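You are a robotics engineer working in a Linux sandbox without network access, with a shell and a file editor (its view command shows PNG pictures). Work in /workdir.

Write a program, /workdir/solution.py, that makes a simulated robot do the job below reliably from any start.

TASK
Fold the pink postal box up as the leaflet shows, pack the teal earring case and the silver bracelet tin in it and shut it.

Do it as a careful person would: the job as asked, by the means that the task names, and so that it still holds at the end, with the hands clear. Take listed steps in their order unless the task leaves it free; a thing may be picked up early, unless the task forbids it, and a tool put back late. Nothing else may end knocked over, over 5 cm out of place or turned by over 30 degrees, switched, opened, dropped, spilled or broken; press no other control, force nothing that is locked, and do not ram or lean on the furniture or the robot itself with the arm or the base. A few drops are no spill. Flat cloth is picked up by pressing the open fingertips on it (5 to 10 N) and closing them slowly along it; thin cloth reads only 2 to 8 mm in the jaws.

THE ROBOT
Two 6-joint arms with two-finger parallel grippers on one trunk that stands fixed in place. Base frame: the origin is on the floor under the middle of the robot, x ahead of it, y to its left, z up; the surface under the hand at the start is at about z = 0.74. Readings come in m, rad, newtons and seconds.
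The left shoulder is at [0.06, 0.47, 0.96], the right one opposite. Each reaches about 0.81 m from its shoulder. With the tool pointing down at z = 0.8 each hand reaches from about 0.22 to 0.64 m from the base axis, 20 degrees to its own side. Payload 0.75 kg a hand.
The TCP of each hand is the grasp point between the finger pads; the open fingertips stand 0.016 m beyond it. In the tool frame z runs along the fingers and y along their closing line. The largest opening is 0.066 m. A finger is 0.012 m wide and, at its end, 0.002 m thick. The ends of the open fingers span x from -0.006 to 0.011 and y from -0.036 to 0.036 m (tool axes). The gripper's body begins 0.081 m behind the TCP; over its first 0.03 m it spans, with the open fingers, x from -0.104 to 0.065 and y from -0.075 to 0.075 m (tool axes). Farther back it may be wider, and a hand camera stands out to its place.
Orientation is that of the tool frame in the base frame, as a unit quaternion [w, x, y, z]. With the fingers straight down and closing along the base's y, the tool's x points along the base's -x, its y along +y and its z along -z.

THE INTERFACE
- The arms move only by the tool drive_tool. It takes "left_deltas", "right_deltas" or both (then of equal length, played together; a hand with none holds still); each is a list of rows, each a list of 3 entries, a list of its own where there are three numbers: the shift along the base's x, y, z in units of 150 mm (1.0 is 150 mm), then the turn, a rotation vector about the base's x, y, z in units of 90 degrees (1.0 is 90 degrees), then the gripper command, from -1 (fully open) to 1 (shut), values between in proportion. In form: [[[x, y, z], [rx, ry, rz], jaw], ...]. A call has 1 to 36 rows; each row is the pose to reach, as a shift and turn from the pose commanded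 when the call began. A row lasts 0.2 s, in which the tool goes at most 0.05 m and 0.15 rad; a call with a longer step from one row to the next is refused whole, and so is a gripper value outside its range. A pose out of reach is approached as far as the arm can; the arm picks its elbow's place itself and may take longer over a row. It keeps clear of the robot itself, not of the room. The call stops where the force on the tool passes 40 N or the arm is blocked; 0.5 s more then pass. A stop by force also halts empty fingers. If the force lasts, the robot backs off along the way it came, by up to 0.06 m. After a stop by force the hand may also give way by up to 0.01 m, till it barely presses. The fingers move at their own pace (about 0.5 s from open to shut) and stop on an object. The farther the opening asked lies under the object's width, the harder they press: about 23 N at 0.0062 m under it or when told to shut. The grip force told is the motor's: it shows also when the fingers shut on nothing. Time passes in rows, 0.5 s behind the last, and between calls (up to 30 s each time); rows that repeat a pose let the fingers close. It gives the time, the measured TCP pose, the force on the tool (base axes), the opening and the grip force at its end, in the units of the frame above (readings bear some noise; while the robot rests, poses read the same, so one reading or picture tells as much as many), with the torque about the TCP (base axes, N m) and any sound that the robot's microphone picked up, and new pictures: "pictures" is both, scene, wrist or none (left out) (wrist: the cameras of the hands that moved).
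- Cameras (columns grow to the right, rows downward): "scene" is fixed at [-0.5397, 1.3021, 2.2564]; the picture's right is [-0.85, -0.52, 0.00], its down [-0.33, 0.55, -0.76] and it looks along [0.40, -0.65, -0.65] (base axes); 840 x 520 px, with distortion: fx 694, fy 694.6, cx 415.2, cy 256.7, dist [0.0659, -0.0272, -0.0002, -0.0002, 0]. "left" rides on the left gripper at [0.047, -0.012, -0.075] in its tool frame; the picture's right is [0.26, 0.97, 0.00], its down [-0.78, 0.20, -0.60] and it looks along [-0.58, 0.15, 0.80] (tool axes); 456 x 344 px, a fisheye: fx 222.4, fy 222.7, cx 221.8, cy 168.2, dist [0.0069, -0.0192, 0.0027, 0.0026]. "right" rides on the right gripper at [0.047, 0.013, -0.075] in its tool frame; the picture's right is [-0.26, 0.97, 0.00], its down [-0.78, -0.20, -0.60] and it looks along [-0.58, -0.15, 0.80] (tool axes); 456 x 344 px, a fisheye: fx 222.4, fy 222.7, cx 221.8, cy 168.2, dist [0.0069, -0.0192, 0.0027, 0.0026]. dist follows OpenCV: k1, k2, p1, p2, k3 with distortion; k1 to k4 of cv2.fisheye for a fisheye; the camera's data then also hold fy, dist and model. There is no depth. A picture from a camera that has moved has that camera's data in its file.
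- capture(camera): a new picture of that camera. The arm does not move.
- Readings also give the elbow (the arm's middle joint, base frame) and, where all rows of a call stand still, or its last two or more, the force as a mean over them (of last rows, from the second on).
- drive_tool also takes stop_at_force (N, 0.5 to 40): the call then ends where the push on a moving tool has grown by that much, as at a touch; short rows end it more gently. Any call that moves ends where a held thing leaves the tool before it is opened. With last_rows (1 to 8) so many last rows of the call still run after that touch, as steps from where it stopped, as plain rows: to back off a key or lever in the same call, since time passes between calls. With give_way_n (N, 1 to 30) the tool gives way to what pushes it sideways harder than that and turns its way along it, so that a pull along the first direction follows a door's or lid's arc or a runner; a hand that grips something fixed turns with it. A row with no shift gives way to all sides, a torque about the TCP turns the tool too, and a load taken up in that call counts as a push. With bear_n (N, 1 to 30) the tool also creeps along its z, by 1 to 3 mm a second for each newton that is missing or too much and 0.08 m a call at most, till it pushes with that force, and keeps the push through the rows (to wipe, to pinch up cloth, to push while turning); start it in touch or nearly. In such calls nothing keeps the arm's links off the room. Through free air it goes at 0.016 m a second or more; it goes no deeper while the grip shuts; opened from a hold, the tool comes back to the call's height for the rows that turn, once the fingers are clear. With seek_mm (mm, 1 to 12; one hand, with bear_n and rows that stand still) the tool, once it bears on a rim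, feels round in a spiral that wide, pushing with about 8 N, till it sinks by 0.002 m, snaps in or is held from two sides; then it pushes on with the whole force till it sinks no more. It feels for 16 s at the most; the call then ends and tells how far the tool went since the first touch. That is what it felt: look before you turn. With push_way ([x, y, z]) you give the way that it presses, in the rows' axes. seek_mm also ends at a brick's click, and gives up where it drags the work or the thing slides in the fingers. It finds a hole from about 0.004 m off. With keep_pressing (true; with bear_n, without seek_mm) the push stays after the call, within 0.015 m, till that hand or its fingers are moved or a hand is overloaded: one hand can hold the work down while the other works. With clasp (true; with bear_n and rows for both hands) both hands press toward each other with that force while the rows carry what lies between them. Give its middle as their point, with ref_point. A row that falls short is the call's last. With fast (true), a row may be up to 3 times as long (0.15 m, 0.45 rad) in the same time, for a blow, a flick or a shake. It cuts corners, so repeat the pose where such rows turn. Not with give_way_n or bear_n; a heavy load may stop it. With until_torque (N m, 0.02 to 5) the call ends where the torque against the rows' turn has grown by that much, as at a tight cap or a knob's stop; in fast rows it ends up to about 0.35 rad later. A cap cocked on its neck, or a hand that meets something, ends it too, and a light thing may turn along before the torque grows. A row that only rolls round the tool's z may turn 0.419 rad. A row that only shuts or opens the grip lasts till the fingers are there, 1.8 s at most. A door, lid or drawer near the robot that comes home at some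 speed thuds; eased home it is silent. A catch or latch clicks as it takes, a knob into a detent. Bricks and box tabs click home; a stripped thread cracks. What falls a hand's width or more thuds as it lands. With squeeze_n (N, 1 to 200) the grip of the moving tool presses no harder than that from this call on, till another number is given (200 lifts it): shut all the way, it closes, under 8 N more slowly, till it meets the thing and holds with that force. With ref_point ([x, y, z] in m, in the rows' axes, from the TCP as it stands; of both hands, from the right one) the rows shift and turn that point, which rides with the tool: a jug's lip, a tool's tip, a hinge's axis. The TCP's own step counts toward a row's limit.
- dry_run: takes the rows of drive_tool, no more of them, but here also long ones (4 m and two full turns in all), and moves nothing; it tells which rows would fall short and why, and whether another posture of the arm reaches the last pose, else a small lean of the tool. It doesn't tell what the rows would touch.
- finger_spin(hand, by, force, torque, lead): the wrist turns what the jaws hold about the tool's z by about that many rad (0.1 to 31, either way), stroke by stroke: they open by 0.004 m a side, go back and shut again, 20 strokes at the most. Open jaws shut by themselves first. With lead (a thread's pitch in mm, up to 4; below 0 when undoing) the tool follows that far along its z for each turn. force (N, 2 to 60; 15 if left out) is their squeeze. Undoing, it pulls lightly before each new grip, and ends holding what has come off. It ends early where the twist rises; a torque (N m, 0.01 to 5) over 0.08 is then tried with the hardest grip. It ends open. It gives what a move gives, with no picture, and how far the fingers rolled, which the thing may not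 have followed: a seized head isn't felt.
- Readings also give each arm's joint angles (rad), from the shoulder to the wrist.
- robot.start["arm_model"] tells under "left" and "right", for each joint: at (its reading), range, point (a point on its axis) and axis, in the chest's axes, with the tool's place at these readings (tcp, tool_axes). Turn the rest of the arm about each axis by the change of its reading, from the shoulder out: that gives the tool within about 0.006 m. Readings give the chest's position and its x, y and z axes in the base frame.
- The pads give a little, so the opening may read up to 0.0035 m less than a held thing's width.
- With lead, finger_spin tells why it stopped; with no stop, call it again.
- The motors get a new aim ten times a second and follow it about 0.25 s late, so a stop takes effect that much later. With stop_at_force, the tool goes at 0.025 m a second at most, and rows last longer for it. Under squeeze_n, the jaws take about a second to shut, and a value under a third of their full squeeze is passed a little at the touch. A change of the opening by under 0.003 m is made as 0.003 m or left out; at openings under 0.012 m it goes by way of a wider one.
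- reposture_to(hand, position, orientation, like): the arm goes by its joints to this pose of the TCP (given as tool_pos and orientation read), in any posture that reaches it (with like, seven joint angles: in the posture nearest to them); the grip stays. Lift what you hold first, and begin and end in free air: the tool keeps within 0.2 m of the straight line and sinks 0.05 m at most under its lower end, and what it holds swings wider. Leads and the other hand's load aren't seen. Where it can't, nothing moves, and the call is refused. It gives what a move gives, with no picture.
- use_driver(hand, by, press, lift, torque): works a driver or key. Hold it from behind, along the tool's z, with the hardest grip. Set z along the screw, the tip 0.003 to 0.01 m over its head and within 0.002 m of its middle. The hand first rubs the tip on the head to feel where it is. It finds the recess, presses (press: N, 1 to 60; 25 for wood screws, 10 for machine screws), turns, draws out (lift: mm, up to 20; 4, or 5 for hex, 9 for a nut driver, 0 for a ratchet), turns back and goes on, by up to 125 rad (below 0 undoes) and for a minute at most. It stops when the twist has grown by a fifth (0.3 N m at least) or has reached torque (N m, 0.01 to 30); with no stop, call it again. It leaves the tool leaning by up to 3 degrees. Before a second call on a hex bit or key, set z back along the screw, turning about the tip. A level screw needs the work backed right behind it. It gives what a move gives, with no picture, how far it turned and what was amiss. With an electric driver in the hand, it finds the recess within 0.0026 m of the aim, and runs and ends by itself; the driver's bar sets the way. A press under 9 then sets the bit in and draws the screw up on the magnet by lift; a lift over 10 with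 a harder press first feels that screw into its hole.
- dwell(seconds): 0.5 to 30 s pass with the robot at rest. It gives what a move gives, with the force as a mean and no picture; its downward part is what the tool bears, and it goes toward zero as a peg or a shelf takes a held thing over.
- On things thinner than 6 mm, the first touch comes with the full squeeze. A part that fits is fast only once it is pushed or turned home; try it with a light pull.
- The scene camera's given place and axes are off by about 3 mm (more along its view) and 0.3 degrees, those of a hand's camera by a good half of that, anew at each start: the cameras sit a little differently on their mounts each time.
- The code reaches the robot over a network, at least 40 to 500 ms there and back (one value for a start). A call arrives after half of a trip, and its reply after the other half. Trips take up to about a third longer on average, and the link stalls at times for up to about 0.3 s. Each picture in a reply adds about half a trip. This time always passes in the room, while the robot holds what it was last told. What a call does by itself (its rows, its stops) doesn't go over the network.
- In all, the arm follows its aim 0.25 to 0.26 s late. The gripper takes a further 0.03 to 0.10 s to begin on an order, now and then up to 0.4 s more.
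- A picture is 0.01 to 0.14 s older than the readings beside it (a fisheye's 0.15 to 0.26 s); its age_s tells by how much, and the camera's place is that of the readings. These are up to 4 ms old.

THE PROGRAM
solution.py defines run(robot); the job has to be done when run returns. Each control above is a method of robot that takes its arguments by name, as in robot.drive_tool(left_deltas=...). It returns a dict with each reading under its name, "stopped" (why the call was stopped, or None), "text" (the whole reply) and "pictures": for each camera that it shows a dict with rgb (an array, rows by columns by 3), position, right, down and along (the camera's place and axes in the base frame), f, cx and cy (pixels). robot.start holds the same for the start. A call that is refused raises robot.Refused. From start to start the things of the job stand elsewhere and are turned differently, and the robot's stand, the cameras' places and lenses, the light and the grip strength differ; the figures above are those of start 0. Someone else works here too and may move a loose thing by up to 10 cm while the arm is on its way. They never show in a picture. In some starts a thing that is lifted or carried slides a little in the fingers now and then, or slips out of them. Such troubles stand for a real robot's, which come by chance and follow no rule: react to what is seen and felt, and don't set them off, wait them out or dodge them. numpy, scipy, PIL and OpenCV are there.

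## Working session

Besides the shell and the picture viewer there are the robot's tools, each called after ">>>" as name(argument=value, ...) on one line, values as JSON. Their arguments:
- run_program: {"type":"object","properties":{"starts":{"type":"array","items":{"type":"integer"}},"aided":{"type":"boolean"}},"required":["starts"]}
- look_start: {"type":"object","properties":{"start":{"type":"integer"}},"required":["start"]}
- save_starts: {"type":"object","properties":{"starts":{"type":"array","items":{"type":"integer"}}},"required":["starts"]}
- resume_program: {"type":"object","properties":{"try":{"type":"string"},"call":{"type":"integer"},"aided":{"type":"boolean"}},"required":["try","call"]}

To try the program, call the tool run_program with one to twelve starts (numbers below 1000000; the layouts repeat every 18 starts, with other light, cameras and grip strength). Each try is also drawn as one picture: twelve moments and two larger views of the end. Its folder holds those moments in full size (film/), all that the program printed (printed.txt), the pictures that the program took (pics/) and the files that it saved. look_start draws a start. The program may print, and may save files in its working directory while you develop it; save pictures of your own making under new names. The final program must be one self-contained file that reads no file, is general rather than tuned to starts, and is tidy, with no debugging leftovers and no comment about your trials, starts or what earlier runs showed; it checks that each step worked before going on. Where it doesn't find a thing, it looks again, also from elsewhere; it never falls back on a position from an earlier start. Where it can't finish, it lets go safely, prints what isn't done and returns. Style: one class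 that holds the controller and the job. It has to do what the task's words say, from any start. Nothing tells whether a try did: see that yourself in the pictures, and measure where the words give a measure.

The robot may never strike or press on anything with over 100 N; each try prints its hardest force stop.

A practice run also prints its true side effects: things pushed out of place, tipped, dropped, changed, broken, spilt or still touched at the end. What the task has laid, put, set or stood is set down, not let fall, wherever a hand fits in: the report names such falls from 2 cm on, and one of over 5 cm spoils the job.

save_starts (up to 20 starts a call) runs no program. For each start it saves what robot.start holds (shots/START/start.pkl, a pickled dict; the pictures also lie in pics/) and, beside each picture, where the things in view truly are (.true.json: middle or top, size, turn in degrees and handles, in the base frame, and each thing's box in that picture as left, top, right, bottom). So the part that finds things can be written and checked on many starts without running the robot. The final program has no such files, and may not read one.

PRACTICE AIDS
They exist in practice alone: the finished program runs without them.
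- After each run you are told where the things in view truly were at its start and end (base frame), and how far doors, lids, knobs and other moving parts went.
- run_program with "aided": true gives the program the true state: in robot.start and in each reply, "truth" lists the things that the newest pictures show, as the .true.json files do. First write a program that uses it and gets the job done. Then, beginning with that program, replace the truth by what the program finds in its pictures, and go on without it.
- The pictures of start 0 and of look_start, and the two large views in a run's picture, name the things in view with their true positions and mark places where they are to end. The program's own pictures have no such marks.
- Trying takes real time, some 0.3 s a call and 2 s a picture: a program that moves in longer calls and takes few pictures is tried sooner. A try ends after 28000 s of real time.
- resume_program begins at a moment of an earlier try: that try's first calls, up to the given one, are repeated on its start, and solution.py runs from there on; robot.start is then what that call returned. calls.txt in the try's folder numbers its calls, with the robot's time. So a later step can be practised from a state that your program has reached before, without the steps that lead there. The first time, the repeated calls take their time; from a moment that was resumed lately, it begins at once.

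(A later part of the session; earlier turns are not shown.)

```bash
cd /workdir && cat dev/ev.py && cp src/a_view.py /tmp/a_view_old.py && cd dev && (time python3 ev.py 90 26 27 30) 2>&1 | tail -22 | cut -c1-200
```

```text
# ev.py run start... : refit the looks/inspects of a run with the present code
from off import *
class R: start={'t':1}
run=int(sys.argv[1]); lim=float(os.environ.get('LIM',.6))
for st in sys.argv[2:]:
    fits=pickle.load(open(f'/workdir/runs/{run:03d}_start{st}/fits.pkl','rb')); os.chdir('/tmp'); s=Dev(R); rows=[]
    for f in fits:
        if f['what'] not in('look','inspect') or f['tpose'] is None: continue
        V=[Dev.unpack(v) for v in f['views']]; s.box,s.angles,s.loose,s.tpose=f['box'],f['angles'],f['loose'],f['tpose']; s.locked=ROLLED if f['angles']['inner']>89 else {}
        o=Fit(**f['fit']); n=s.estimate(V,s.box,s.angles,.004 if f['what']=='look' else .008)
        B=lambda x: V[0].T@inv(x.cameras[0])@x.box if f['what']=='look' else x.box
        rows.append((o.share,n.share,np.linalg.norm(gap(B(o),B(n))[:2])*1e3))
        if min(o.share,n.share)<lim or rows[-1][2]>2: print(st,f['what'],f['n'],f'old {o.share:.2f} {o.count} {s.perr(B(o))}  new {n.share:.2f} {n.count} {s.perr(B(n))}')
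    print(st,'mean',np.mean(rows,0))
26 look 264 old 0.63 103 1,4,1,-0.5  new 0.56 105 1,4,1,-0.7
26 look 293 old 0.38 119 3,3,-0,-0.7  new 0.38 127 3,4,-1,-0.9
26 look 310 old 0.68 99 0,4,1,-0.4  new 0.46 85 -0,5,1,-0.5
26 inspect 332 old 0.63 346 3,4,0,-0.5  new 0.60 268 2,5,0,-0.8
26 look 339 old 0.45 130 3,3,-1,-0.9  new 0.45 130 3,3,-1,-0.9
26 look 355 old 0.59 92 0,5,1,-0.9  new 0.49 92 0,5,1,-1.1
26 look 377 old 0.56 110 1,4,1,-0.6  new 0.56 110 1,4,1,-0.6
26 look 380 old 0.43 123 3,4,-1,-1.4  new 0.43 123 3,4,-1,-1.4
26 look 396 old 0.51 99 1,5,1,-1.2  new 0.46 100 1,5,0,-1.3
26 inspect 417 old 0.67 375 3,4,0,-1.0  new 0.46 312 2,4,0,-1.1
26 look 419 old 0.57 133 4,5,-0,-1.0  new 0.57 127 3,5,-0,-0.9
26 look 422 old 0.32 127 3,3,-1,-0.7  new 0.34 125 3,4,-1,-0.9
26 look 438 old 0.53 95 1,5,1,-1.1  new 0.47 92 1,5,1,-1.1
26 mean [0.71  0.693 0.178]
27 mean [0.82  0.82  0.044]
30 look 175 old 0.44 63 9,3,0,-0.7  new 0.44 63 9,3,0,-0.7
30 look 480 old 0.51 68 -6,-2,1,0.8  new 0.51 68 -6,-2,1,0.8
30 mean [0.818 0.814 0.035]

real	1m20.256s
user	1m19.238s
sys	0m2.547s
```

```bash
cd /workdir; ls; ls bak; wc -l src/*; mkdir -p bak/9 && cp src/* bak/9/; cat src/a_head.py src/a_view.py
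```

```text
bak
d.sh
dev
e.sh
pics
runs
s.sh
shots
snaps
solution.py
src
start0
1
2
3
4
5
6
7
8
old_shut.py
  220 src/a_head.py
  197 src/a_view.py
   41 src/a_wmatch.py
  224 src/b_arm.py
  206 src/c_plan.py
  286 src/d_fold.py
  238 src/e_look.py
  131 src/e_pack.py
  107 src/e_shut.py
   93 src/f_job.py
    4 src/z_run.py
 1747 total
"""Fold the pink postal box, pack the earring case and the bracelet tin, and shut it.

Box frame: origin under the middle of the floor, x along the long side, y toward the lid, z up.
"""
import re
from collections import namedtuple
from contextlib import suppress
from functools import partial
from itertools import product

import cv2
import numpy as np
from scipy.optimize import least_squares
from scipy.spatial import ConvexHull
from scipy.spatial.transform import Rotation

MM = 1e-3
EX, EY, EZ = np.eye(3)
TABLE = .74
CARD = 2.9 * MM
LEAFLET, LEAFLET_LEAN = (.42, .297), np.radians(27)
DESK, PAD = (.8, 1.2), (.1, .18, .008)
PLATFORM = np.array([-1, -.62, .785]), np.array([.18, .62, .835])       # the robot's, that the arms stand on
ARM_FOOT = np.array([-.1, -.1, -.13]), np.array([.1, .1, .04])             # from the shoulder
ITEM_WIDTH, ITEM_HEIGHT = .056, .018

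HANDS = ('left', 'right')
OTHER = {'left': 'right', 'right': 'left'}
SIDE = {'left': -1, 'right': 1}
JOINTS = [0, 1, 3, 4, 5, 6]
UPPER, BEND, FORE, HAND = .3059, .1959, .3001, .1997
TIP, OPEN = .016, .066
STIFF = np.array([100, 265, 227, 35, 45, 20.])       # N m / rad
BAND = np.array([4.5, 13, 9.3, 3, 3, 4.5]) * 1e-3    # rad that friction lets a joint trail
PARK = np.array([.2, -.37, 1.88, 0, 1.63, .2])
CALIB_DOUBT = np.r_[[.02] * 3, [.04] * 3, .02, .02, [.002] * 3, [.005] * 3, [.0012] * 3, [.003] * 3]
DOWN = np.diag([-1., 1, -1])

# The hand as balls: x, y, z, radius (mm, tool frame) and the finger that each rides on.
BALLS = np.array(
    [(x, s * y, z, r, s) for s in (1, -1) for x, y, z, r in (
        (4.5, 2, 10, 4), (0, 4, -3, 5), (9, 4, -3, 5), (-6, 9, -20, 8), (13, 9, -20, 8),
        (-12, 13, -38, 10), (17, 13, -38, 10), (-16, 15, -57, 12), (19, 15, -57, 12))]
    + [(x, y, -94, 21, 0) for x in (-17, 9) for y in (-56, -28, 0, 28, 56)]
    + [(53, 0, -85, 21, 0), (-85, 0, -120, 33, 0), (-48, 0, -128, 20, 0),
       (-3, 0, -132, 38, 0), (0, 0, -168, 38, 0), (0, 0, -200, 44, 0)], float) * [MM, MM, MM, MM, 1]

RAIL = np.array([(x, y, -81) for x in (-38, 30) for y in (-75, 75)]) * MM      # corners of the fingers' rail

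# Corners of a finger (tool frame, y from its pad).
FINGER = np.array([(x, y, z) for z, xs, thick in ((16, (-1, 10), 2), (-57, (-22, 24), 25), (-75, (-22, 24), 40))
                   for x in xs for y in (0, thick)]) * MM

# Panels of the blank (mm): parent, a point of the crease, the way out from it, and the outline.
PANELS = {
    'floor': (None, (0, -61.5), (0, 1), [(-86.5, -61.5), (86.5, -61.5), (86.5, 61.5), (-86.5, 61.5)]),
    'front': ('floor', (0, -61.5), (0, -1), [(86.5, -61.5), (-86.5, -61.5), (-86.5, -119.4), (86.5, -119.4)]),
    'top': ('front', (0, -119.4), (0, -1), [(83.5, -119.4), (-83.5, -119.4), (-83.5, -126.3), (83.5, -126.3)]),
    'inner': ('top', (0, -126.3), (0, -1), [(83.5, -126.3), (-83.5, -126.3), (-82, -182.5), (82, -182.5)]),
    'back': ('floor', (0, 61.5), (0, 1), [(-86.5, 61.5), (86.5, 61.5), (86.5, 119.5), (-86.5, 119.5)]),
    'lid': ('back', (0, 119.5), (0, 1), [(-82.3, 119.5), (82.3, 119.5), (82.3, 232.8), (-82.3, 232.8)]),
    'flap': ('lid', (0, 232.8), (0, 1), [(-78, 232.8), (78, 232.8), (66, 283), (-66, 283)]),
    **{name + mark: (parent + mark * (parent == 'side'), (s * x, y), (s * u, v), [(s * a, b) for a, b in outline][::s])
       for s, mark in ((1, '+'), (-1, '-')) for name, parent, (x, y), (u, v), outline in (
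           ('side', 'floor', (86.5, 0), (1, 0), [(86.5, -58.2), (144.5, -58.2), (144.5, 58.2), (86.5, 58.2)]),
           ('front ear', 'side', (116, -58.2), (0, -1), [(143, -58.2), (89, -58.2), (89, -117), (134, -117), (143, -103)]),
           ('back ear', 'side', (116, 58.2), (0, 1), [(89, 58.2), (143, 58.2), (143, 103), (134, 117), (89, 117)]),
           ('wing', 'lid', (82.3, 176.5), (1, 0),
            [(82.3, 125), (86, 126), (100, 134), (115, 151), (126, 174), (131, 195), (131, 210), (82.3, 229)]))}}
FLOOR_BACK = [(x, y, (y - 25) ** 2 / 400) for x in (-20, 0, 20) for y in (15, 25, 35)]
WALL_TOP = [(x, -56.5, 0) for x in (-65, -45, 45, 65)]
ROLLED = dict.fromkeys(('front', 'top', 'inner', 'side+', 'side-', 'front ear+', 'front ear-'), 89.6)


Fit = namedtuple('Fit', 'box angles cameras score share count info misfits')
Task = namedtuple('Task', 'paths costs widths picks hands coupling presses sweep', defaults=[HANDS, None, False, ()])
Load = namedtuple('Load', 'hand name source grip')
Plan = namedtuple('Plan', 'cost hand path others')


class Stuck(Exception):
    """The job cannot go on."""


def unit(v):
    return np.asarray(v, float) / np.linalg.norm(v, axis=-1, keepdims=True)


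def rot(v):
    v = np.asarray(v, float)
    return cv2.Rodrigues(v)[0] if v.ndim == 1 else Rotation.from_rotvec(v).as_matrix()


def turn(axis, degrees):
    return rot(np.multiply.outer(np.radians(degrees), axis))


def pose(p=(0, 0, 0), R=np.eye(3)):
    T = np.zeros(np.broadcast_shapes(np.shape(p)[:-1], np.shape(R)[:-2]) + (4, 4))
    T[..., :3, :3], T[..., :3, 3], T[..., 3, 3] = R, p, 1
    return T


def inv(T):
    return pose(-T[:3, :3].T @ T[:3, 3], T[:3, :3].T)


def apply(T, P):
    return np.asarray(P) @ np.swapaxes(T[..., :3, :3], -1, -2) + (T[..., :3, 3] if np.ndim(P) == 1 else T[..., None, :3, 3])


def nudge(x):
    return pose(x[:3], rot(x[3:]))


def gap(A, B):
    return np.r_[A[:3, 3] - B[:3, 3], Rotation.from_matrix(A[:3, :3] @ B[:3, :3].T).as_rotvec()]


def shifted(T, d):
    return pose(T[:3, 3] + d[:3], rot(d[3:]) @ T[:3, :3])


def raised(T, height):
    return pose(T[..., :3, 3] + EZ * height, T[..., :3, :3])


def heading(T):
    return np.arctan2(T[1, 0], T[0, 0])


def slid(T, steps=np.zeros(3)):
    """The pose laid flat on the table and moved by steps of x, y and yaw."""
    return pose(steps * [1, 1, 0] + [*T[:2, 3], TABLE], rot((steps[..., 2:] + heading(T)) * EZ))


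def by_tip(P, R, y=0.):
    """Tool pose that has the lower corner of the fingertip at tool y on the point P."""
    x = (4.5 - 5.5 * np.tanh(8 * R[..., 2, 0])) * MM
    return pose(P - R[..., 0] * x[..., None] - R[..., 1] * np.asarray(y)[..., None] - R[..., 2] * TIP, R)


def crease(name):
    """Frame of a panel in the flat blank: x out from its crease, y along it."""
    _, point, out, _ = PANELS[name]
    u = np.r_[out, 0.]
    return pose(np.r_[np.array(point) * MM, CARD / 2], np.column_stack([u, np.cross(EZ, u), EZ]))


NAMES = list(PANELS)
CREASES = {name: crease(name) for name in PANELS}
OUTLINES = {name: apply(inv(CREASES[name]), np.c_[np.array(p[3]) * MM, np.zeros(len(p[3]))])[:, :2]
            for name, p in PANELS.items()}
LINKS = {name: inv(CREASES[p[0]]) @ CREASES[name] for name, p in PANELS.items() if p[0]}


def panel_frames(angles):
    """Frames of all panels in the box frame, for fold angles in degrees."""
    frames = {'floor': CREASES['floor']}
    for name, link in LINKS.items():
        frames[name] = frames[PANELS[name][0]] @ link @ pose(R=rot(-EY * np.radians(angles.get(name, 0))))
    return frames


def box_distance(P, low, high):
    """Signed distance from points to a block that is square to the axes."""
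    d = np.maximum(low - P, P - high)
    return np.sqrt((np.maximum(d, 0) ** 2).sum(-1)) + np.minimum(d.max(-1), 0)


def hand_balls(T, width):
    return apply(T, BALLS[:, :3] + np.multiply.outer(np.asarray(width) / 2, BALLS[:, 4:] * EY))


def card_clearance(P, r, angles):
    """Least distance of balls (box frame) from the table and the panels that stand up."""
    d = P[..., 2] - CARD
    for name, frame in panel_frames(angles).items():
        if frame[2, 2] < .999 or frame[2, 3] > CARD:
            low, high = np.r_[OUTLINES[name].min(0), -CARD / 2], np.r_[OUTLINES[name].max(0), CARD / 2]
            d = np.minimum(d, box_distance(apply(inv(frame), P), low, high))
    return (d - r).min(-1)


def apart(A, ra, B, rb):
    """Least distances between each of the sets of balls A and each of B."""
    flat, ra, out = np.float32(B).reshape(-1, 3), np.float32(ra)[:, None], []
    for a in np.float32(A):
        d2 = (a * a).sum(1)[:, None] + (flat * flat).sum(1) - 2 * a @ flat.T
        out.append(((np.sqrt(np.maximum(d2, 0)) - ra).min(0).reshape(len(B), -1) - rb).min(1))
    return np.array(out)


class Stroke:
    """The family of hand poses that work across one crease; 'pick' narrows it down to one."""

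    def __init__(self, frame, stations, ramps, leans=range(-45, 46, 15)):
        self.frame, self.pick, self.offset, self.ramp, self.width = frame, slice(None), np.zeros(2), 0., OPEN / MM
        self.grid = np.array(list(product(stations, ramps, leans, (1, -1))), float)
        station, ramp, lean, _ = self.grid.T
        self.costs = ((ramp - ramps[0]) / 12) ** 2 + (lean / 45) ** 2 + ((station - np.mean(stations)) / 80) ** 2

    @property
    def y(self):
        return self.grid[self.pick, 3] * self.width * MM / 2

    def at(self, out, up, ramp=None, width=None, push=(0, 0), finger=1, station=0., depth=0.):
        """Way with the tip of the outer (1) or inner (-1) finger at a place, in mm from the crease."""
        (place, own, lean, flip), width = self.grid[self.pick].T, self.width if width is None else width
        R = turn(EY, own + (self.ramp if ramp is None else ramp)) @ turn(EZ, -90 * flip) @ DOWN @ turn(EY, -lean * flip)
        P = np.stack(np.broadcast_arrays(out + self.offset[0], place + station, up + self.offset[1]), -1) + depth * R[..., 2]
        T = self.frame @ by_tip(P * MM, R, finger * flip * width * MM / 2)
        return T, width * MM, self.frame[:3, :3] @ (push[0], 0, push[1])

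    def arc(self, angle, radius, inward=0., along=0., lower=0.):
        """Way on a circle round the crease, with a push toward the crease and along the circle."""
        c, s = np.cos(np.radians(angle)), np.sin(np.radians(angle))
        return self.at(radius * c, radius * s - lower, push=(-inward * c - along * s, -inward * s + along * c))


def camera_pose(pic):
    u, _, v = np.linalg.svd(np.column_stack([pic['right'], pic['down'], pic['along']]))
    return pose(pic['position'], u @ v)


def rims(step=.006):
    """Points along the panels' rims: panel's number, place, outward direction, and the crease's number (0: cut)."""
    rows = []
    for k, name in enumerate(NAMES):
        joined = [k] + [j for j, child in enumerate(NAMES) if PANELS[child][0] == name]
        for a, b in zip(OUTLINES[name], np.roll(OUTLINES[name], -1, 0)):
            middle = apply(CREASES[name], np.r_[(a + b) / 2, 0])
            on = [j for j in joined if j and abs(apply(inv(CREASES[NAMES[j]]), middle)[0]) < 1e-4]
            n, out = int(np.linalg.norm(b - a) / step), unit(b - a)[::-1] * [1, -1]
            rows += [(k, *(a + (b - a) * (i + .5) / n), 0, *out, 0, max(on, default=0)) for i in range(n)]
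    rows = np.array(rows)
    return rows[:, 0].astype(int), rows[:, 1:4], rows[:, 4:7], rows[:, 7].astype(int)


def fences(outline):
    """The half planes of a convex outline, padded to eight."""
    out = unit(np.roll(outline, -1, 0) - outline)[:, ::-1] * [1, -1]
    return np.resize(np.c_[out, -(out * outline).sum(1)], (8, 3))


def lineage(name):
    return {name} | lineage(PANELS[name][0]) if name else set()


RIM_PANEL, RIM_POINT, RIM_OUT, RIM_CREASE = rims()
FENCES = np.array([fences(OUTLINES[name]) for name in NAMES])
MOVED_BY = np.array([[crease in lineage(name) for crease in NAMES[1:]] for name in NAMES])
FINE_OUTLINES = [np.c_[np.linspace(o, np.roll(o, -1, 0), 4, False, axis=1).reshape(-1, 2), np.zeros(4 * len(o))]
                 for o in OUTLINES.values()]


def box_frames(box, angles):
    return box @ np.array(list(panel_frames(angles).values()))


def outline_points(angles):
    return np.concatenate([apply(f, o) for f, o in zip(panel_frames(angles).values(), FINE_OUTLINES)])[::2]


def first_hit(frames, eye, P, margin=0.):
    """For rays from the eye through points: the first panel met (-1: none), and how far beyond the point."""
    R, origin = frames[:, :3, :3], frames[:, :3, 3]
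    e, d = np.einsum('kij,ki->kj', R, eye - origin), unit(P - eye) @ R
    t = (np.sign(e[:, 2:]) * CARD / 2 - e[:, 2:]) / (d[..., 2] + 1e-12)
    at = e[:, None, :2] + t[..., None] * d[..., :2]
    inside = (at @ np.swapaxes(FENCES[..., :2], 1, 2) + FENCES[:, None, :, 2]).max(-1) < margin
    t = np.where(inside & (t > 0), t, np.inf)
    return np.where(np.isfinite(t.min(0)), t.argmin(0), -1), t.min(0) - np.linalg.norm(P - eye, axis=1)


class View:
    """A wrist picture, the pose of its camera, the arm's posture, and what the colours tell."""

    def __init__(self, pic, T, hand, q):
        self.pic, self.T, self.hand, self.q = pic, T, hand, q
        rgb = cv2.GaussianBlur(pic['rgb'].astype(np.float32), (0, 0), .7)
        level = rgb.mean(-1)
        self.red, self.blue = ((rgb[..., k] - rgb[..., 1]) / (level + 20) for k in (0, 2))
        self.pink, self.light = self.blue + .6 * self.red, np.log(level + 10)
        self.wood = np.clip((-.12 - self.blue + .15 * self.red) / .06, 0, 1)
        self.glare = np.clip((rgb[..., 0] - 246) / 6, 0, 1)
        self.card = np.clip((self.pink - .025) / .05, -1, 1)
        self.card[(self.card < 0) & (self.glare > 0) & (rgb.min(-1) > 215)] = 0
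        self.teal = np.clip(-self.red / .15 - 1, 0, 1)
        self.pale = np.log((rgb.min(-1) + 10) / (np.percentile(rgb.min(-1), 65) + 10))
        self.dark = (level < .4 * np.percentile(level, 80)) & (self.red < .25)
        self.hidden = np.zeros(level.shape, np.uint8)
        self.cover = cv2.dilate(cv2.morphologyEx(np.uint8(self.dark), cv2.MORPH_OPEN, np.ones((5, 5))), np.ones((5, 5))) \
            | cv2.erode(np.uint8(rgb.min(-1) > 238), np.ones((11, 11)))

    def edginess(self):
        slope = sum(k * np.hypot(*np.gradient(cv2.GaussianBlur(a, (0, 0), 1))) for a, k in ((self.light, 8), (self.blue, 25)))
        return np.tanh(slope) * (self.cover == 0)

    def project(self, P, T=None):
        T = self.T if T is None else T
        Q, k = (np.asarray(P) - T[:3, 3]) @ T[:3, :3], self.pic['dist']
        r = np.hypot(Q[..., 0], Q[..., 1]) + 1e-12
        a = np.arctan2(r, Q[..., 2])
        b = np.minimum(a * a, 2)
        s = a * (1 + b * (k[0] + b * (k[1] + b * (k[2] + b * k[3])))) / r
        return Q[..., :2] * s[..., None] * (self.pic['f'], self.pic['fy']) + (self.pic['cx'], self.pic['cy'])

    @staticmethod
    def read(image, uv, outside=0.):
        flat = np.float32(uv).reshape(-1, 2)
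        grid = np.resize(flat, (len(flat) // 4096 + 1, min(len(flat), 4096), 2))
        out = cv2.remap(np.float32(image), grid, None, cv2.INTER_LINEAR, borderValue=[outside] * 4)
        return out.reshape((-1,) + image.shape[2:])[:len(flat)].reshape(uv.shape[:-1] + image.shape[2:])

    def fill(self, image, P, T=None, value=1):
        cv2.fillPoly(image, [np.int32(self.project(P, T) * 8)], value, shift=3)

    def hide_robot(self, fingers, P, r):
        """Leave out the own fingers, the balls that stand for the rest of the robot, and the black corners."""
        for finger in fingers:
            cv2.fillConvexPoly(self.hidden, cv2.convexHull(np.int32(self.project(finger))), 1)
        for uv, size in zip(self.project(P), self.pic['f'] * (r + .004) / np.linalg.norm(P - self.T[:3, 3], axis=1)):
            cv2.circle(self.hidden, (int(uv[0]), int(uv[1])), int(1.1 * size), 1, -1)
        v, u = np.indices(self.hidden.shape)
        self.hidden = cv2.dilate(self.hidden | (np.hypot(u - self.pic['cx'], v - self.pic['cy']) > 222), np.ones((7, 7)))
        self.cover |= self.hidden

    def overlap(self, frames, T):
        """Pink minus other pixels within the box's outline."""
        mask = np.zeros_like(self.hidden)
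        for frame, outline in zip(frames, FINE_OUTLINES):
            self.fill(mask, apply(frame, outline), T)
        return self.card[mask > self.cover].sum()

    def edges(self, frames, T):
        """The box's edges that show from T: rim numbers, points, pixels, normals in the picture, and which end the pink."""
        eye, R = T[:3, 3], frames[RIM_PANEL, :3, :3]
        P = (R @ RIM_POINT[..., None])[..., 0] + frames[RIM_PANEL, :3, 3]
        out, ray = (R @ RIM_OUT[..., None])[..., 0], unit(P - eye)
        face = -np.sign((ray * R[..., 2]).sum(1))[:, None] * R[..., 2]
        P = P + face * CARD / 2
        across = unit(np.cross(np.cross(out, face), ray))
        across *= np.sign((across * out).sum(1))[:, None]
        pixel = np.linalg.norm(P - eye, axis=1) / self.pic['f']
        own, _ = first_hit(frames, eye, P - out * .002)
        beyond, depth = first_hit(frames, eye, P + across * (2 * pixel + CARD)[:, None], .001)
        parallel = np.abs((frames[beyond, :3, 2] * face).sum(1)) > .9
        level = parallel & (np.abs(((P - frames[beyond, :3, 3]) * face).sum(1)) < .004) & (beyond >= 0)
        band = (RIM_CREASE == 0) & (-(ray * out).sum(1) * CARD > 1.5 * pixel)
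        uv = self.project(P, T)
        covered = sum(self.read(self.cover, self.project(P + across * k * pixel[:, None], T), 1) for k in (-2.5, 2.5))
        i = np.flatnonzero((own == RIM_PANEL) & (-(ray * face).sum(1) > .1) & ~level & ((beyond < 0) | band | ~parallel)
                           & ((depth > -.01) | (RIM_CREASE > 0)) & (covered == 0))
        along = unit(self.project(P[i] + np.cross(out[i], face[i]) * 1e-4, T) - uv[i])[:, ::-1] * [1, -1]
        normal = along * np.sign(((self.project(P[i] + across[i] * 1e-4, T) - uv[i]) * along).sum(1))[:, None]
        return i, P[i], uv[i], normal, ((beyond < 0) | band)[i]

    def slopes(self, frames, T):
        """The edges that show and their panels, and how far they shift with the box's x, y, yaw, its angles and the camera's pose."""
        i, P, uv, normal, ends = self.edges(frames, T)
        g = np.stack([((self.project(P + 1e-5 * e, T) - uv) * normal).sum(1) for e in np.eye(3)], 1) / 1e-5
        middle = apply(frames[0], inv(CREASES['floor'])[:3, 3])
        bends = -(np.cross(P[:, None] - frames[1:, :3, 3], g[:, None]) * frames[1:, :3, 1]).sum(2) * MOVED_BY[RIM_PANEL[i]]
        return RIM_PANEL[i], uv, normal, ends, np.c_[g[:, :2], np.cross(P - middle, g)[:, 2], bends], -np.c_[g, np.cross(P - T[:3, 3], g)]

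    def steps(self, uv, normal, ends, reach):
        """How well the picture shows each edge at offsets along its normal."""
        offsets = np.arange(-reach - 1.5, reach + 1.6, .5)
        at = uv[:, None, None] + normal[:, None, None] * offsets[:, None, None] \
            + (normal[:, ::-1] * [1, -1])[:, None, None] * np.arange(-3, 4, 1.5)[:, None]
        seen = self.read(np.dstack([self.pink, self.light, 1. - self.cover, self.glare]), at).mean(2)
        inner, outer = (seen[:, :-6] + seen[:, 1:-5]) / 2, (seen[:, 6:] + seen[:, 5:-1]) / 2
        drop = (inner[..., 0] - outer[..., 0]) / .12 * np.clip((inner[..., 0] + .02 + .1 * inner[..., 3]) / .05, 0, 1)
        shade = np.abs(inner[..., 1] - outer[..., 1]) / .25 * (np.minimum(inner[..., 0], outer[..., 0]) > .02)
        return offsets[3:-3], np.where(ends[:, None], drop, shade) * (np.minimum(inner[..., 2], outer[..., 2]) > .99)


def fit_box(views, box, angles, doubt, rounds=7):
    """Fit the box's edges to views. 'doubt' holds how far x, y, yaw, each angle and each camera may be off (m, rad)."""
    n, start = len(NAMES) + 2, np.radians([angles[name] for name in NAMES[1:]])
    x = np.zeros(len(doubt))
    for k in range(rounds + 1):
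        B = slid(box, x[:3])
        bent = dict(zip(NAMES[1:], np.degrees(start + x[3:n])))
        frames, cameras = box_frames(B, bent), [shifted(v.T, d) for v, d in zip(views, x[n:].reshape(-1, 6))]
        rows = []
        for j, (view, T) in enumerate(zip(views, cameras)):
            panel, uv, normal, ends, by_box, by_camera = view.slopes(frames, T)
            if not len(uv):
                continue
            J = np.zeros((len(uv), len(x)))
            J[:, :n], J[:, n + 6 * j:n + 6 * j + 6] = by_box, by_camera
            width = np.clip(np.linalg.norm(J * doubt, axis=1), 2, 16) * .6 ** k + 1
            offsets, strength = view.steps(uv, normal, ends, np.ceil(2.2 * width.max()))
            peak = (strength[:, 1:-1] >= strength[:, :-2]) & (strength[:, 1:-1] > strength[:, 2:])
            merit = peak * np.tanh(strength[:, 1:-1]) * np.exp(-.5 * (offsets[1:-1] / width[:, None] / 1.3) ** 2)
            best = merit.argmax(1) + 1
            a, b, c = (strength[np.arange(len(uv)), best + d] for d in (-1, 0, 1))
            found = (merit.max(1) > .05) & (b > .35)
            rows.append((J, offsets[best] + np.clip((a - c) / (a - 2 * b + c - 1e-9), -1, 1) / 4,
                         found * np.minimum(b, 1) * np.where(ends, 1, .4), width, ends, panel))
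        if not rows:
            return Fit(box, angles, cameras, -np.inf, 0., 0, np.diag(doubt ** -2.), [])
        J, error, weight, width, ends, panel = map(np.concatenate, zip(*rows))
        step = np.zeros(len(x))
        for scale in (1.5, .7, .5, .5):
            w = weight / (1 + ((error - J @ step) / (scale * width)) ** 2) / (1.5 * width) ** 2
            info = (J.T * w) @ J + np.diag(doubt ** -2.)
            step = np.linalg.solve(info, (J.T * w) @ error - x / doubt ** 2)
        x += step
    hit = (weight > 0) & (np.abs(error) < 1.5)
    score = sum(v.overlap(frames, T) for v, T in zip(views, cameras)) / 30 + (hit - np.where(ends, .6, .4)).sum()
    misfits = [name for k, name in enumerate(NAMES) if (.55 - hit[ends & (panel == k)]).sum() > 3]
    return Fit(B, bent, cameras, score, hit[ends].sum() / max(ends.sum(), 1), hit.sum(), info, misfits)
```

```bash
cd /workdir; cat src/a_wmatch.py src/b_arm.py
```

```text
def oblong(x, y, a, b, z=0.):
    return np.array([(x + u * a / 2, y + v * b / 2, z) for u, v in ((-1, -1), (1, -1), (1, 1), (-1, 1))])


# The things to be packed, from above: the yaws to try, and qualities of the pixels with the pieces that have them.
CIRCLE = turn(EZ, np.arange(0, 360, 15))[..., 0]
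ITEMS = {
    'earring case': (np.arange(0, 90, 2), [
        (lambda view: view.teal, [oblong(x, y, .023, .023) for x, y in product((-.0155, .0155), repeat=2)])]),
    'bracelet tin': ([0], [
        (lambda view: 1.5 * view.pale, [CIRCLE * ITEM_WIDTH / 2]),
        (lambda view: 4 * view.red, [oblong(x, y, .004, .004) for x, y, _ in CIRCLE * .019])])}


def match(views, layers, middle, span, yaws, cell, rim, eye=100 * EZ):
    """Find a shape from above. A layer is a quality of the pixels, a height, and the convex pieces that have that
    quality; they are seen from 'eye', which is given from the shape. Returns the pose and the contrast to the rim."""
    size = int((max(np.hypot(*piece[:, :2].T).max() + piece[:, 2].max() for *_, pieces in layers for piece in pieces) + rim) / cell) + 1
    axes = [m + np.arange(-(s // cell) - size, s // cell + size + 1) * cell for m, s in zip(middle, np.resize(span, 2))]
    grid, maps = np.stack(np.meshgrid(*axes, [0.], indexing='ij'), -1)[:, :, 0], []
    for quality, height, _ in layers:
        seen = sum(view.read(np.dstack([quality(view), np.ones_like(view.red)]) * (1 - view.hidden[..., None]),
                             view.project(grid + EZ * height)) for view in views)
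        maps.append(seen[..., 0] / (seen[..., 1] + .2))
    disc, best = cv2.getStructuringElement(cv2.MORPH_ELLIPSE, (2 * int(rim / cell) + 1,) * 2), (-np.inf,)
    for yaw in yaws:
        score = 0
        for image, (*_, pieces) in zip(maps, layers):
            inside = np.zeros((2 * size + 1,) * 2, np.uint8)
            for piece in pieces:
                P = piece @ rot(EZ * yaw).T
                P = eye[:2] + (P[:, :2] - eye[:2]) * eye[2] / np.maximum(eye[2] - P[:, 2:], .4 * eye[2])
                cv2.fillConvexPoly(inside, cv2.convexHull(np.int32((P[:, ::-1] / cell + size) * 16)), 1, shift=4)
            ring = cv2.dilate(inside, disc) - inside
            score = score + cv2.matchTemplate(image, np.float32(inside / max(inside.sum(), 1) - ring / max(ring.sum(), 1)), cv2.TM_CCORR)
        i, j = np.unravel_index(score.argmax(), score.shape)
        if score[i, j] > best[0]:
            best = score[i, j], pose(grid[i + size, j + size] + EZ * TABLE, rot(EZ * yaw))
    return best[1], best[0] / len(layers)


class BoxPacker:
    def __init__(self, robot):
        self.robot, self.now = robot, robot.start
        chest, model = np.array(self.now['chest position']), robot.start['arm_model']
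        self.shoulder = {h: chest + model[h]['point'][1] for h in HANDS}
        self.limits = np.array(model['right']['range'])[JOINTS]
        self.bounds = np.maximum(self.limits[:, 0] + .02, [-9, -9, BEND + .3, -9, .15, -9]), self.limits[:, 1] - .02
        self.mount = {h: inv(self.reading(h)) @ camera_pose(self.now['pictures'][h]) for h in HANDS}
        self.cmd = {h: self.reading(h) for h in HANDS}       # pose last sent to the robot
        self.aim = {h: self.joints(h) for h in HANDS}        # joint angles that it was meant to give
        self.width = {h: OPEN for h in HANDS}
        self.push = {h: np.zeros(3) for h in HANDS}
        self.bias = {h: np.zeros(6) for h in HANDS}
        self.lag = {h: np.zeros(6) for h in HANDS}
        self.calib = {h: np.zeros(20) for h in HANDS}        # joint offsets, sag, arm's foot, camera's seat
        self.held = {h: False for h in HANDS}                # whether a hand holds the box down
        self.load, self.clicks = None, 0
        self.sightings, self.lens, self.blocks, self.desk, self.pad = [], {}, {}, None, None
        self.items, self.packed = {}, {}                     # poses in the base frame; in the box frame once packed
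        self.box, self.angles = pose(), {name: 0. for name in LINKS}
        self.loose = {}                                      # creases worked since they were seen: least and most angle
        self.former = dict(self.angles)                      # the angles before the step in hand
        self.locked = {}                                     # creases that the tabs hold, and their angles
        self.peaks = {}                                      # how far creases were bent over
        self.mishaps = {h: [] for h in HANDS}                # poses (box frame) in which the step in hand went wrong

    # ---------------------------------------------------------------- kinematics

    def call(self, name, **args):
        try:
            reply = getattr(self.robot, name)(**args)
        except self.robot.Refused as refusal:
            raise Stuck(f'refused: {refusal}') from None
        if 'left_tool_pos' in reply:
            self.now = reply
        self.clicks += sum(line.count('click') for line in reply['text'].splitlines() if 'heard' in line)
        return reply

    def reading(self, h):
        q = self.now[h + '_orientation']
        return pose(self.now[h + '_tool_pos'], Rotation.from_quat([*q[1:], q[0]]).as_matrix())

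    def joints(self, h):
        return np.array(self.now[h + '_joint angles'])[JOINTS]

    def fk(self, h, q):
        s = SIDE[h]
        Rz = rot(EZ * s * q[0])
        a, b = q[1] + BEND, q[1] + q[2]
        wrist = Rz @ [UPPER * np.sin(a) + FORE * np.sin(b), 0, UPPER * np.cos(a) + FORE * np.cos(b)]
        R = Rz @ rot(EY * b) @ rot(EZ * s * q[3]) @ rot(EY * q[4]) @ rot(EZ * s * q[5])
        return pose(self.shoulder[h] + wrist + HAND * R[:, 2], R)

    def ik(self, h, T):
        """Joint angles for an array of poses; the elbow stops at straight where they are too far."""
        w = T[..., :3, 3] - HAND * T[..., :3, 2] - self.shoulder[h]
        c = np.clip(((w * w).sum(-1) - UPPER ** 2 - FORE ** 2) / (2 * UPPER * FORE), -1, 1)
        elbow = np.arccos(c)
        a = np.arctan2(np.hypot(w[..., 0], w[..., 1]), w[..., 2]) - np.arctan2(FORE * np.sin(elbow), UPPER + FORE * c)
        yaw = np.arctan2(w[..., 1], w[..., 0])
        cy, sy, cb, sb = np.cos(yaw), np.sin(yaw), np.cos(a + elbow), np.sin(a + elbow)
        forearm = np.stack([cy * cb, sy * cb, -sb, -sy, cy, 0 * cy, cy * sb, sy * sb, cb], -1)
        W = forearm.reshape(yaw.shape + (3, 3)) @ T[..., :3, :3]
        s = SIDE[h]
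        return np.stack([s * yaw, a - BEND, elbow + BEND, s * np.arctan2(W[..., 1, 2], W[..., 0, 2]),
                         np.arccos(np.clip(W[..., 2, 2], -1, 1)), s * np.arctan2(W[..., 2, 1], -W[..., 2, 0])], -1)

    def jacobian(self, h, q):
        """Motion of the fingertips per joint, a row each."""
        tip = apply(self.fk(h, q), EZ * TIP)
        return np.array([apply(self.fk(h, q + 1e-4 * e), EZ * TIP) - tip for e in np.eye(6)]) / 1e-4

    def true_pose(self, h, q, c=None):
        c = self.calib[h] if c is None else c
        reach = UPPER * np.sin(q[1] + BEND) + FORE * np.sin(q[1] + q[2])
        sag = np.array([0, c[6] * (reach - .5), c[7] * (np.sin(q[1] + q[2]) - .8), 0, 0, 0])
        S = pose(self.shoulder[h])
        return S @ nudge(c[8:14]) @ inv(S) @ self.fk(h, q + c[:6] + sag)

    def tool(self, h):
        """Where the tool truly is now."""
        q = self.joints(h)
        return shifted(self.true_pose(h, q), gap(self.reading(h), self.fk(h, q)))

    def solve(self, h, T):
        """Joint readings at which the tool truly is at T."""
        q = self.ik(h, T)
        for _ in range(2):
            q = self.ik(h, shifted(T, gap(self.fk(h, q), self.true_pose(h, q))))
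        return q

    def nearest(self, h, T, start):
        """The posture for T that follows on another. Near a joint's end or a straight wrist, the orientation gives."""
        def errors(q):
            return np.r_[gap(self.true_pose(h, q) @ pose(EZ * TIP), T @ pose(EZ * TIP)) / np.repeat([.001, .03], 3), 3 * (q - start)]

        q, (low, high) = self.solve(h, T), self.bounds + np.array([[.06], [-.06]])
        if (np.abs(q - start) < 1.5).all() and (np.clip(q, low, high) == q).all():
            return q
        return least_squares(errors, np.clip(start, low + .01, high - .01), bounds=(low, high), max_nfev=20).x

    @staticmethod
    def sag(q):
        """The command beyond q that bears the arm's weight."""
        b = q[1] + q[2]
        hand = np.sin(b) * np.cos(q[4]) + np.cos(b) * np.sin(q[4]) * np.cos(q[3])
        shoulder = .042 * UPPER * np.sin(q[1] + BEND) + .0135 * np.sin(b) + .004 * hand
        return -np.array([0, shoulder, .0095 * np.sin(b) + .002 * hand, 0, .004 * hand, 0])

    # ---------------------------------------------------------------- motion

    def rows_for(self, h, steps):
        """Commands that lead through steps of (joints, opening, push) in spite of sag and friction."""
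        rows, last = [], self.cmd[h]
        for i, (q, width, push) in enumerate(steps):
            step = q - self.aim[h]
            share = np.clip(np.abs(step) / .002, 0, 1)
            self.lag[h] = self.lag[h] * (1 - share) + share * np.sign(step) * BAND
            resting = i == len(steps) - 1 and i > 1 and steps[i - 2][0] is q
            load = self.jacobian(h, q) @ push / STIFF if push.any() else 0
            T = self.fk(h, np.clip(q + self.lag[h] * (not resting) + self.sag(q) + self.bias[h] + load, *self.bounds))
            d = gap(T, last)
            n = int(max(np.linalg.norm(d[:3]) / .049, np.linalg.norm(d[3:]) / .147)) + 1
            rows += [(shifted(last, d * j / n), width) for j in range(1, n + 1)]
            last, self.aim[h], self.push[h] = T, q, push
        return rows

    def send(self, tracks, **options):
        """One call that plays rows of (commanded pose, opening)."""
        for h, rows in tracks.items():
            deltas = [(gap(T, self.cmd[h]), width) for T, width in rows]
            options[h + '_deltas'] = [[(d[:3] / .15).tolist(), (d[3:] / (np.pi / 2)).tolist(),
                                       float(np.clip(1 - 2 * width / OPEN, -1, 1))] for d, width in deltas]
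            self.cmd[h], self.width[h] = rows[-1]
        reply = self.call('drive_tool', **options)
        short = re.search(r'row (\d+):.*short by', reply['text'])
        if reply['stopped']:
            self.cmd = {h: self.reading(h) for h in HANDS}
        elif short:
            self.cmd.update({h: rows[int(short[1]) - 1][0] for h, rows in tracks.items()})
            raise Stuck('the arm fell short')
        return reply

    def play(self, tracks, **options):
        """Drive one or both arms through their steps."""
        tracks = {h: self.rows_for(h, steps) for h, steps in tracks.items()}
        while True:
            n = min(36, max(map(len, tracks.values())))
            before, last = dict(self.cmd), all(len(rows) <= n for rows in tracks.values())
            reply = self.send({h: (rows + rows[-1:] * n)[:n] for h, rows in tracks.items()}, **(options if last else {}))
            stopped = reply['stopped'] or ''
            if 'left the tool' in stopped and not self.load:
                row = int(re.search(r'row (\d+)', stopped)[1])
                self.command({**{h: T for h, T in before.items() if h not in tracks},
                              **{h: rows[min(row, len(rows)) - 1][0] for h, rows in tracks.items()}})
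                tracks = {h: rows[row:] or rows[-1:] for h, rows in tracks.items()}
            elif stopped:
                raise Stuck(stopped)
            elif last:
                return reply
            else:
                tracks = {h: rows[n:] or rows[-1:] for h, rows in tracks.items()}

    def line(self, h, ways, speed):
        """Steps along straight lines through ways of (true pose, opening, push)."""
        steps, q, last = [], self.aim[h], (self.true_pose(h, self.aim[h]), self.width[h], self.push[h])
        for T, width, push in ways:
            d = gap(T, last[0])
            n = int(max(np.linalg.norm(d[:3]) / (speed * .2), np.linalg.norm(d[3:]) / min(.12, speed * 2),
                        abs(width - last[1]) / (speed * .4))) + 1
            for t in np.arange(1, n + 1) / n:
                q = self.nearest(h, shifted(last[0], d * t), q)
                steps.append((q, last[1] + t * (width - last[1]), last[2] + t * (push - last[2])))
            last = T, width, push
        return steps

    def follow(self, h, ways, speed=.08, rest=2, **options):
        steps = self.line(h, ways, speed)
        return self.play({h: steps + steps[-1:] * rest}, **options)

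    def move(self, h, T, speed=.08, width=None, push=(0, 0, 0), **options):
        return self.follow(h, [(T, self.width[h] if width is None else width, np.array(push, float))], speed, **options)

    def swing(self, h, postures, width=None):
        """Steps through postures by the joints."""
        qs = [self.aim[h]]
        for q in postures:
            q0 = qs[-1]
            n = int((np.abs(q - q0) / [.12, .12, .12, .14, .14, .2]).max()) + 2
            qs += [q0 + (q - q0) * (1 - np.cos(np.pi * i / n)) / 2 for i in range(1, n + 1)]
        steps = [(q, self.width[h] if width is None else width, np.zeros(3)) for q in qs[1:]]
        return steps + steps[-1:] * 2

    def command(self, poses):
        """Go to both hands' commanded poses by the robot's own means, which makes them known; a stop voids both."""
        for _ in range(6):
            for h, T in poses.items():
                if self.call('reposture_to', hand=h, position=T[:3, 3].tolist(), like=np.insert(self.ik(h, T), 2, 0).tolist(),
                             orientation=np.roll(Rotation.from_matrix(T[:3, :3]).as_quat(), 1).tolist())['stopped']:
                    self.cmd = {h: self.reading(h) for h in HANDS}
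                    break
                self.cmd[h] = T
            else:
                return
        raise Stuck('the arms keep stopping')

    def sync(self, postures):
        for h, q in postures.items():
            self.aim[h], self.lag[h], self.bias[h], self.push[h] = q, np.zeros(6), np.zeros(6), np.zeros(3)
        self.command({h: self.fk(h, q + self.sag(q)) for h, q in postures.items()})

    def settle(self, h, tol=1 * MM, tries=2):
        """In free air: correct what the arm is still off its aim."""
        q = self.aim[h]
        for _ in range(tries):
            if np.linalg.norm(gap(self.fk(h, q), self.reading(h))[:3]) < tol:
                break
            at = self.ik(h, self.reading(h))
            self.bias[h] = np.clip(self.bias[h] + (q - at) * np.abs(self.lag[h] / BAND), -.02, .02)
            self.aim[h] = at
            self.play({h: [(q, self.width[h], np.zeros(3))] * 3})
        if np.linalg.norm(gap(self.fk(h, q), self.reading(h))[:3]) > 8 * MM:
            raise Stuck('the hand does not get to its place')
```

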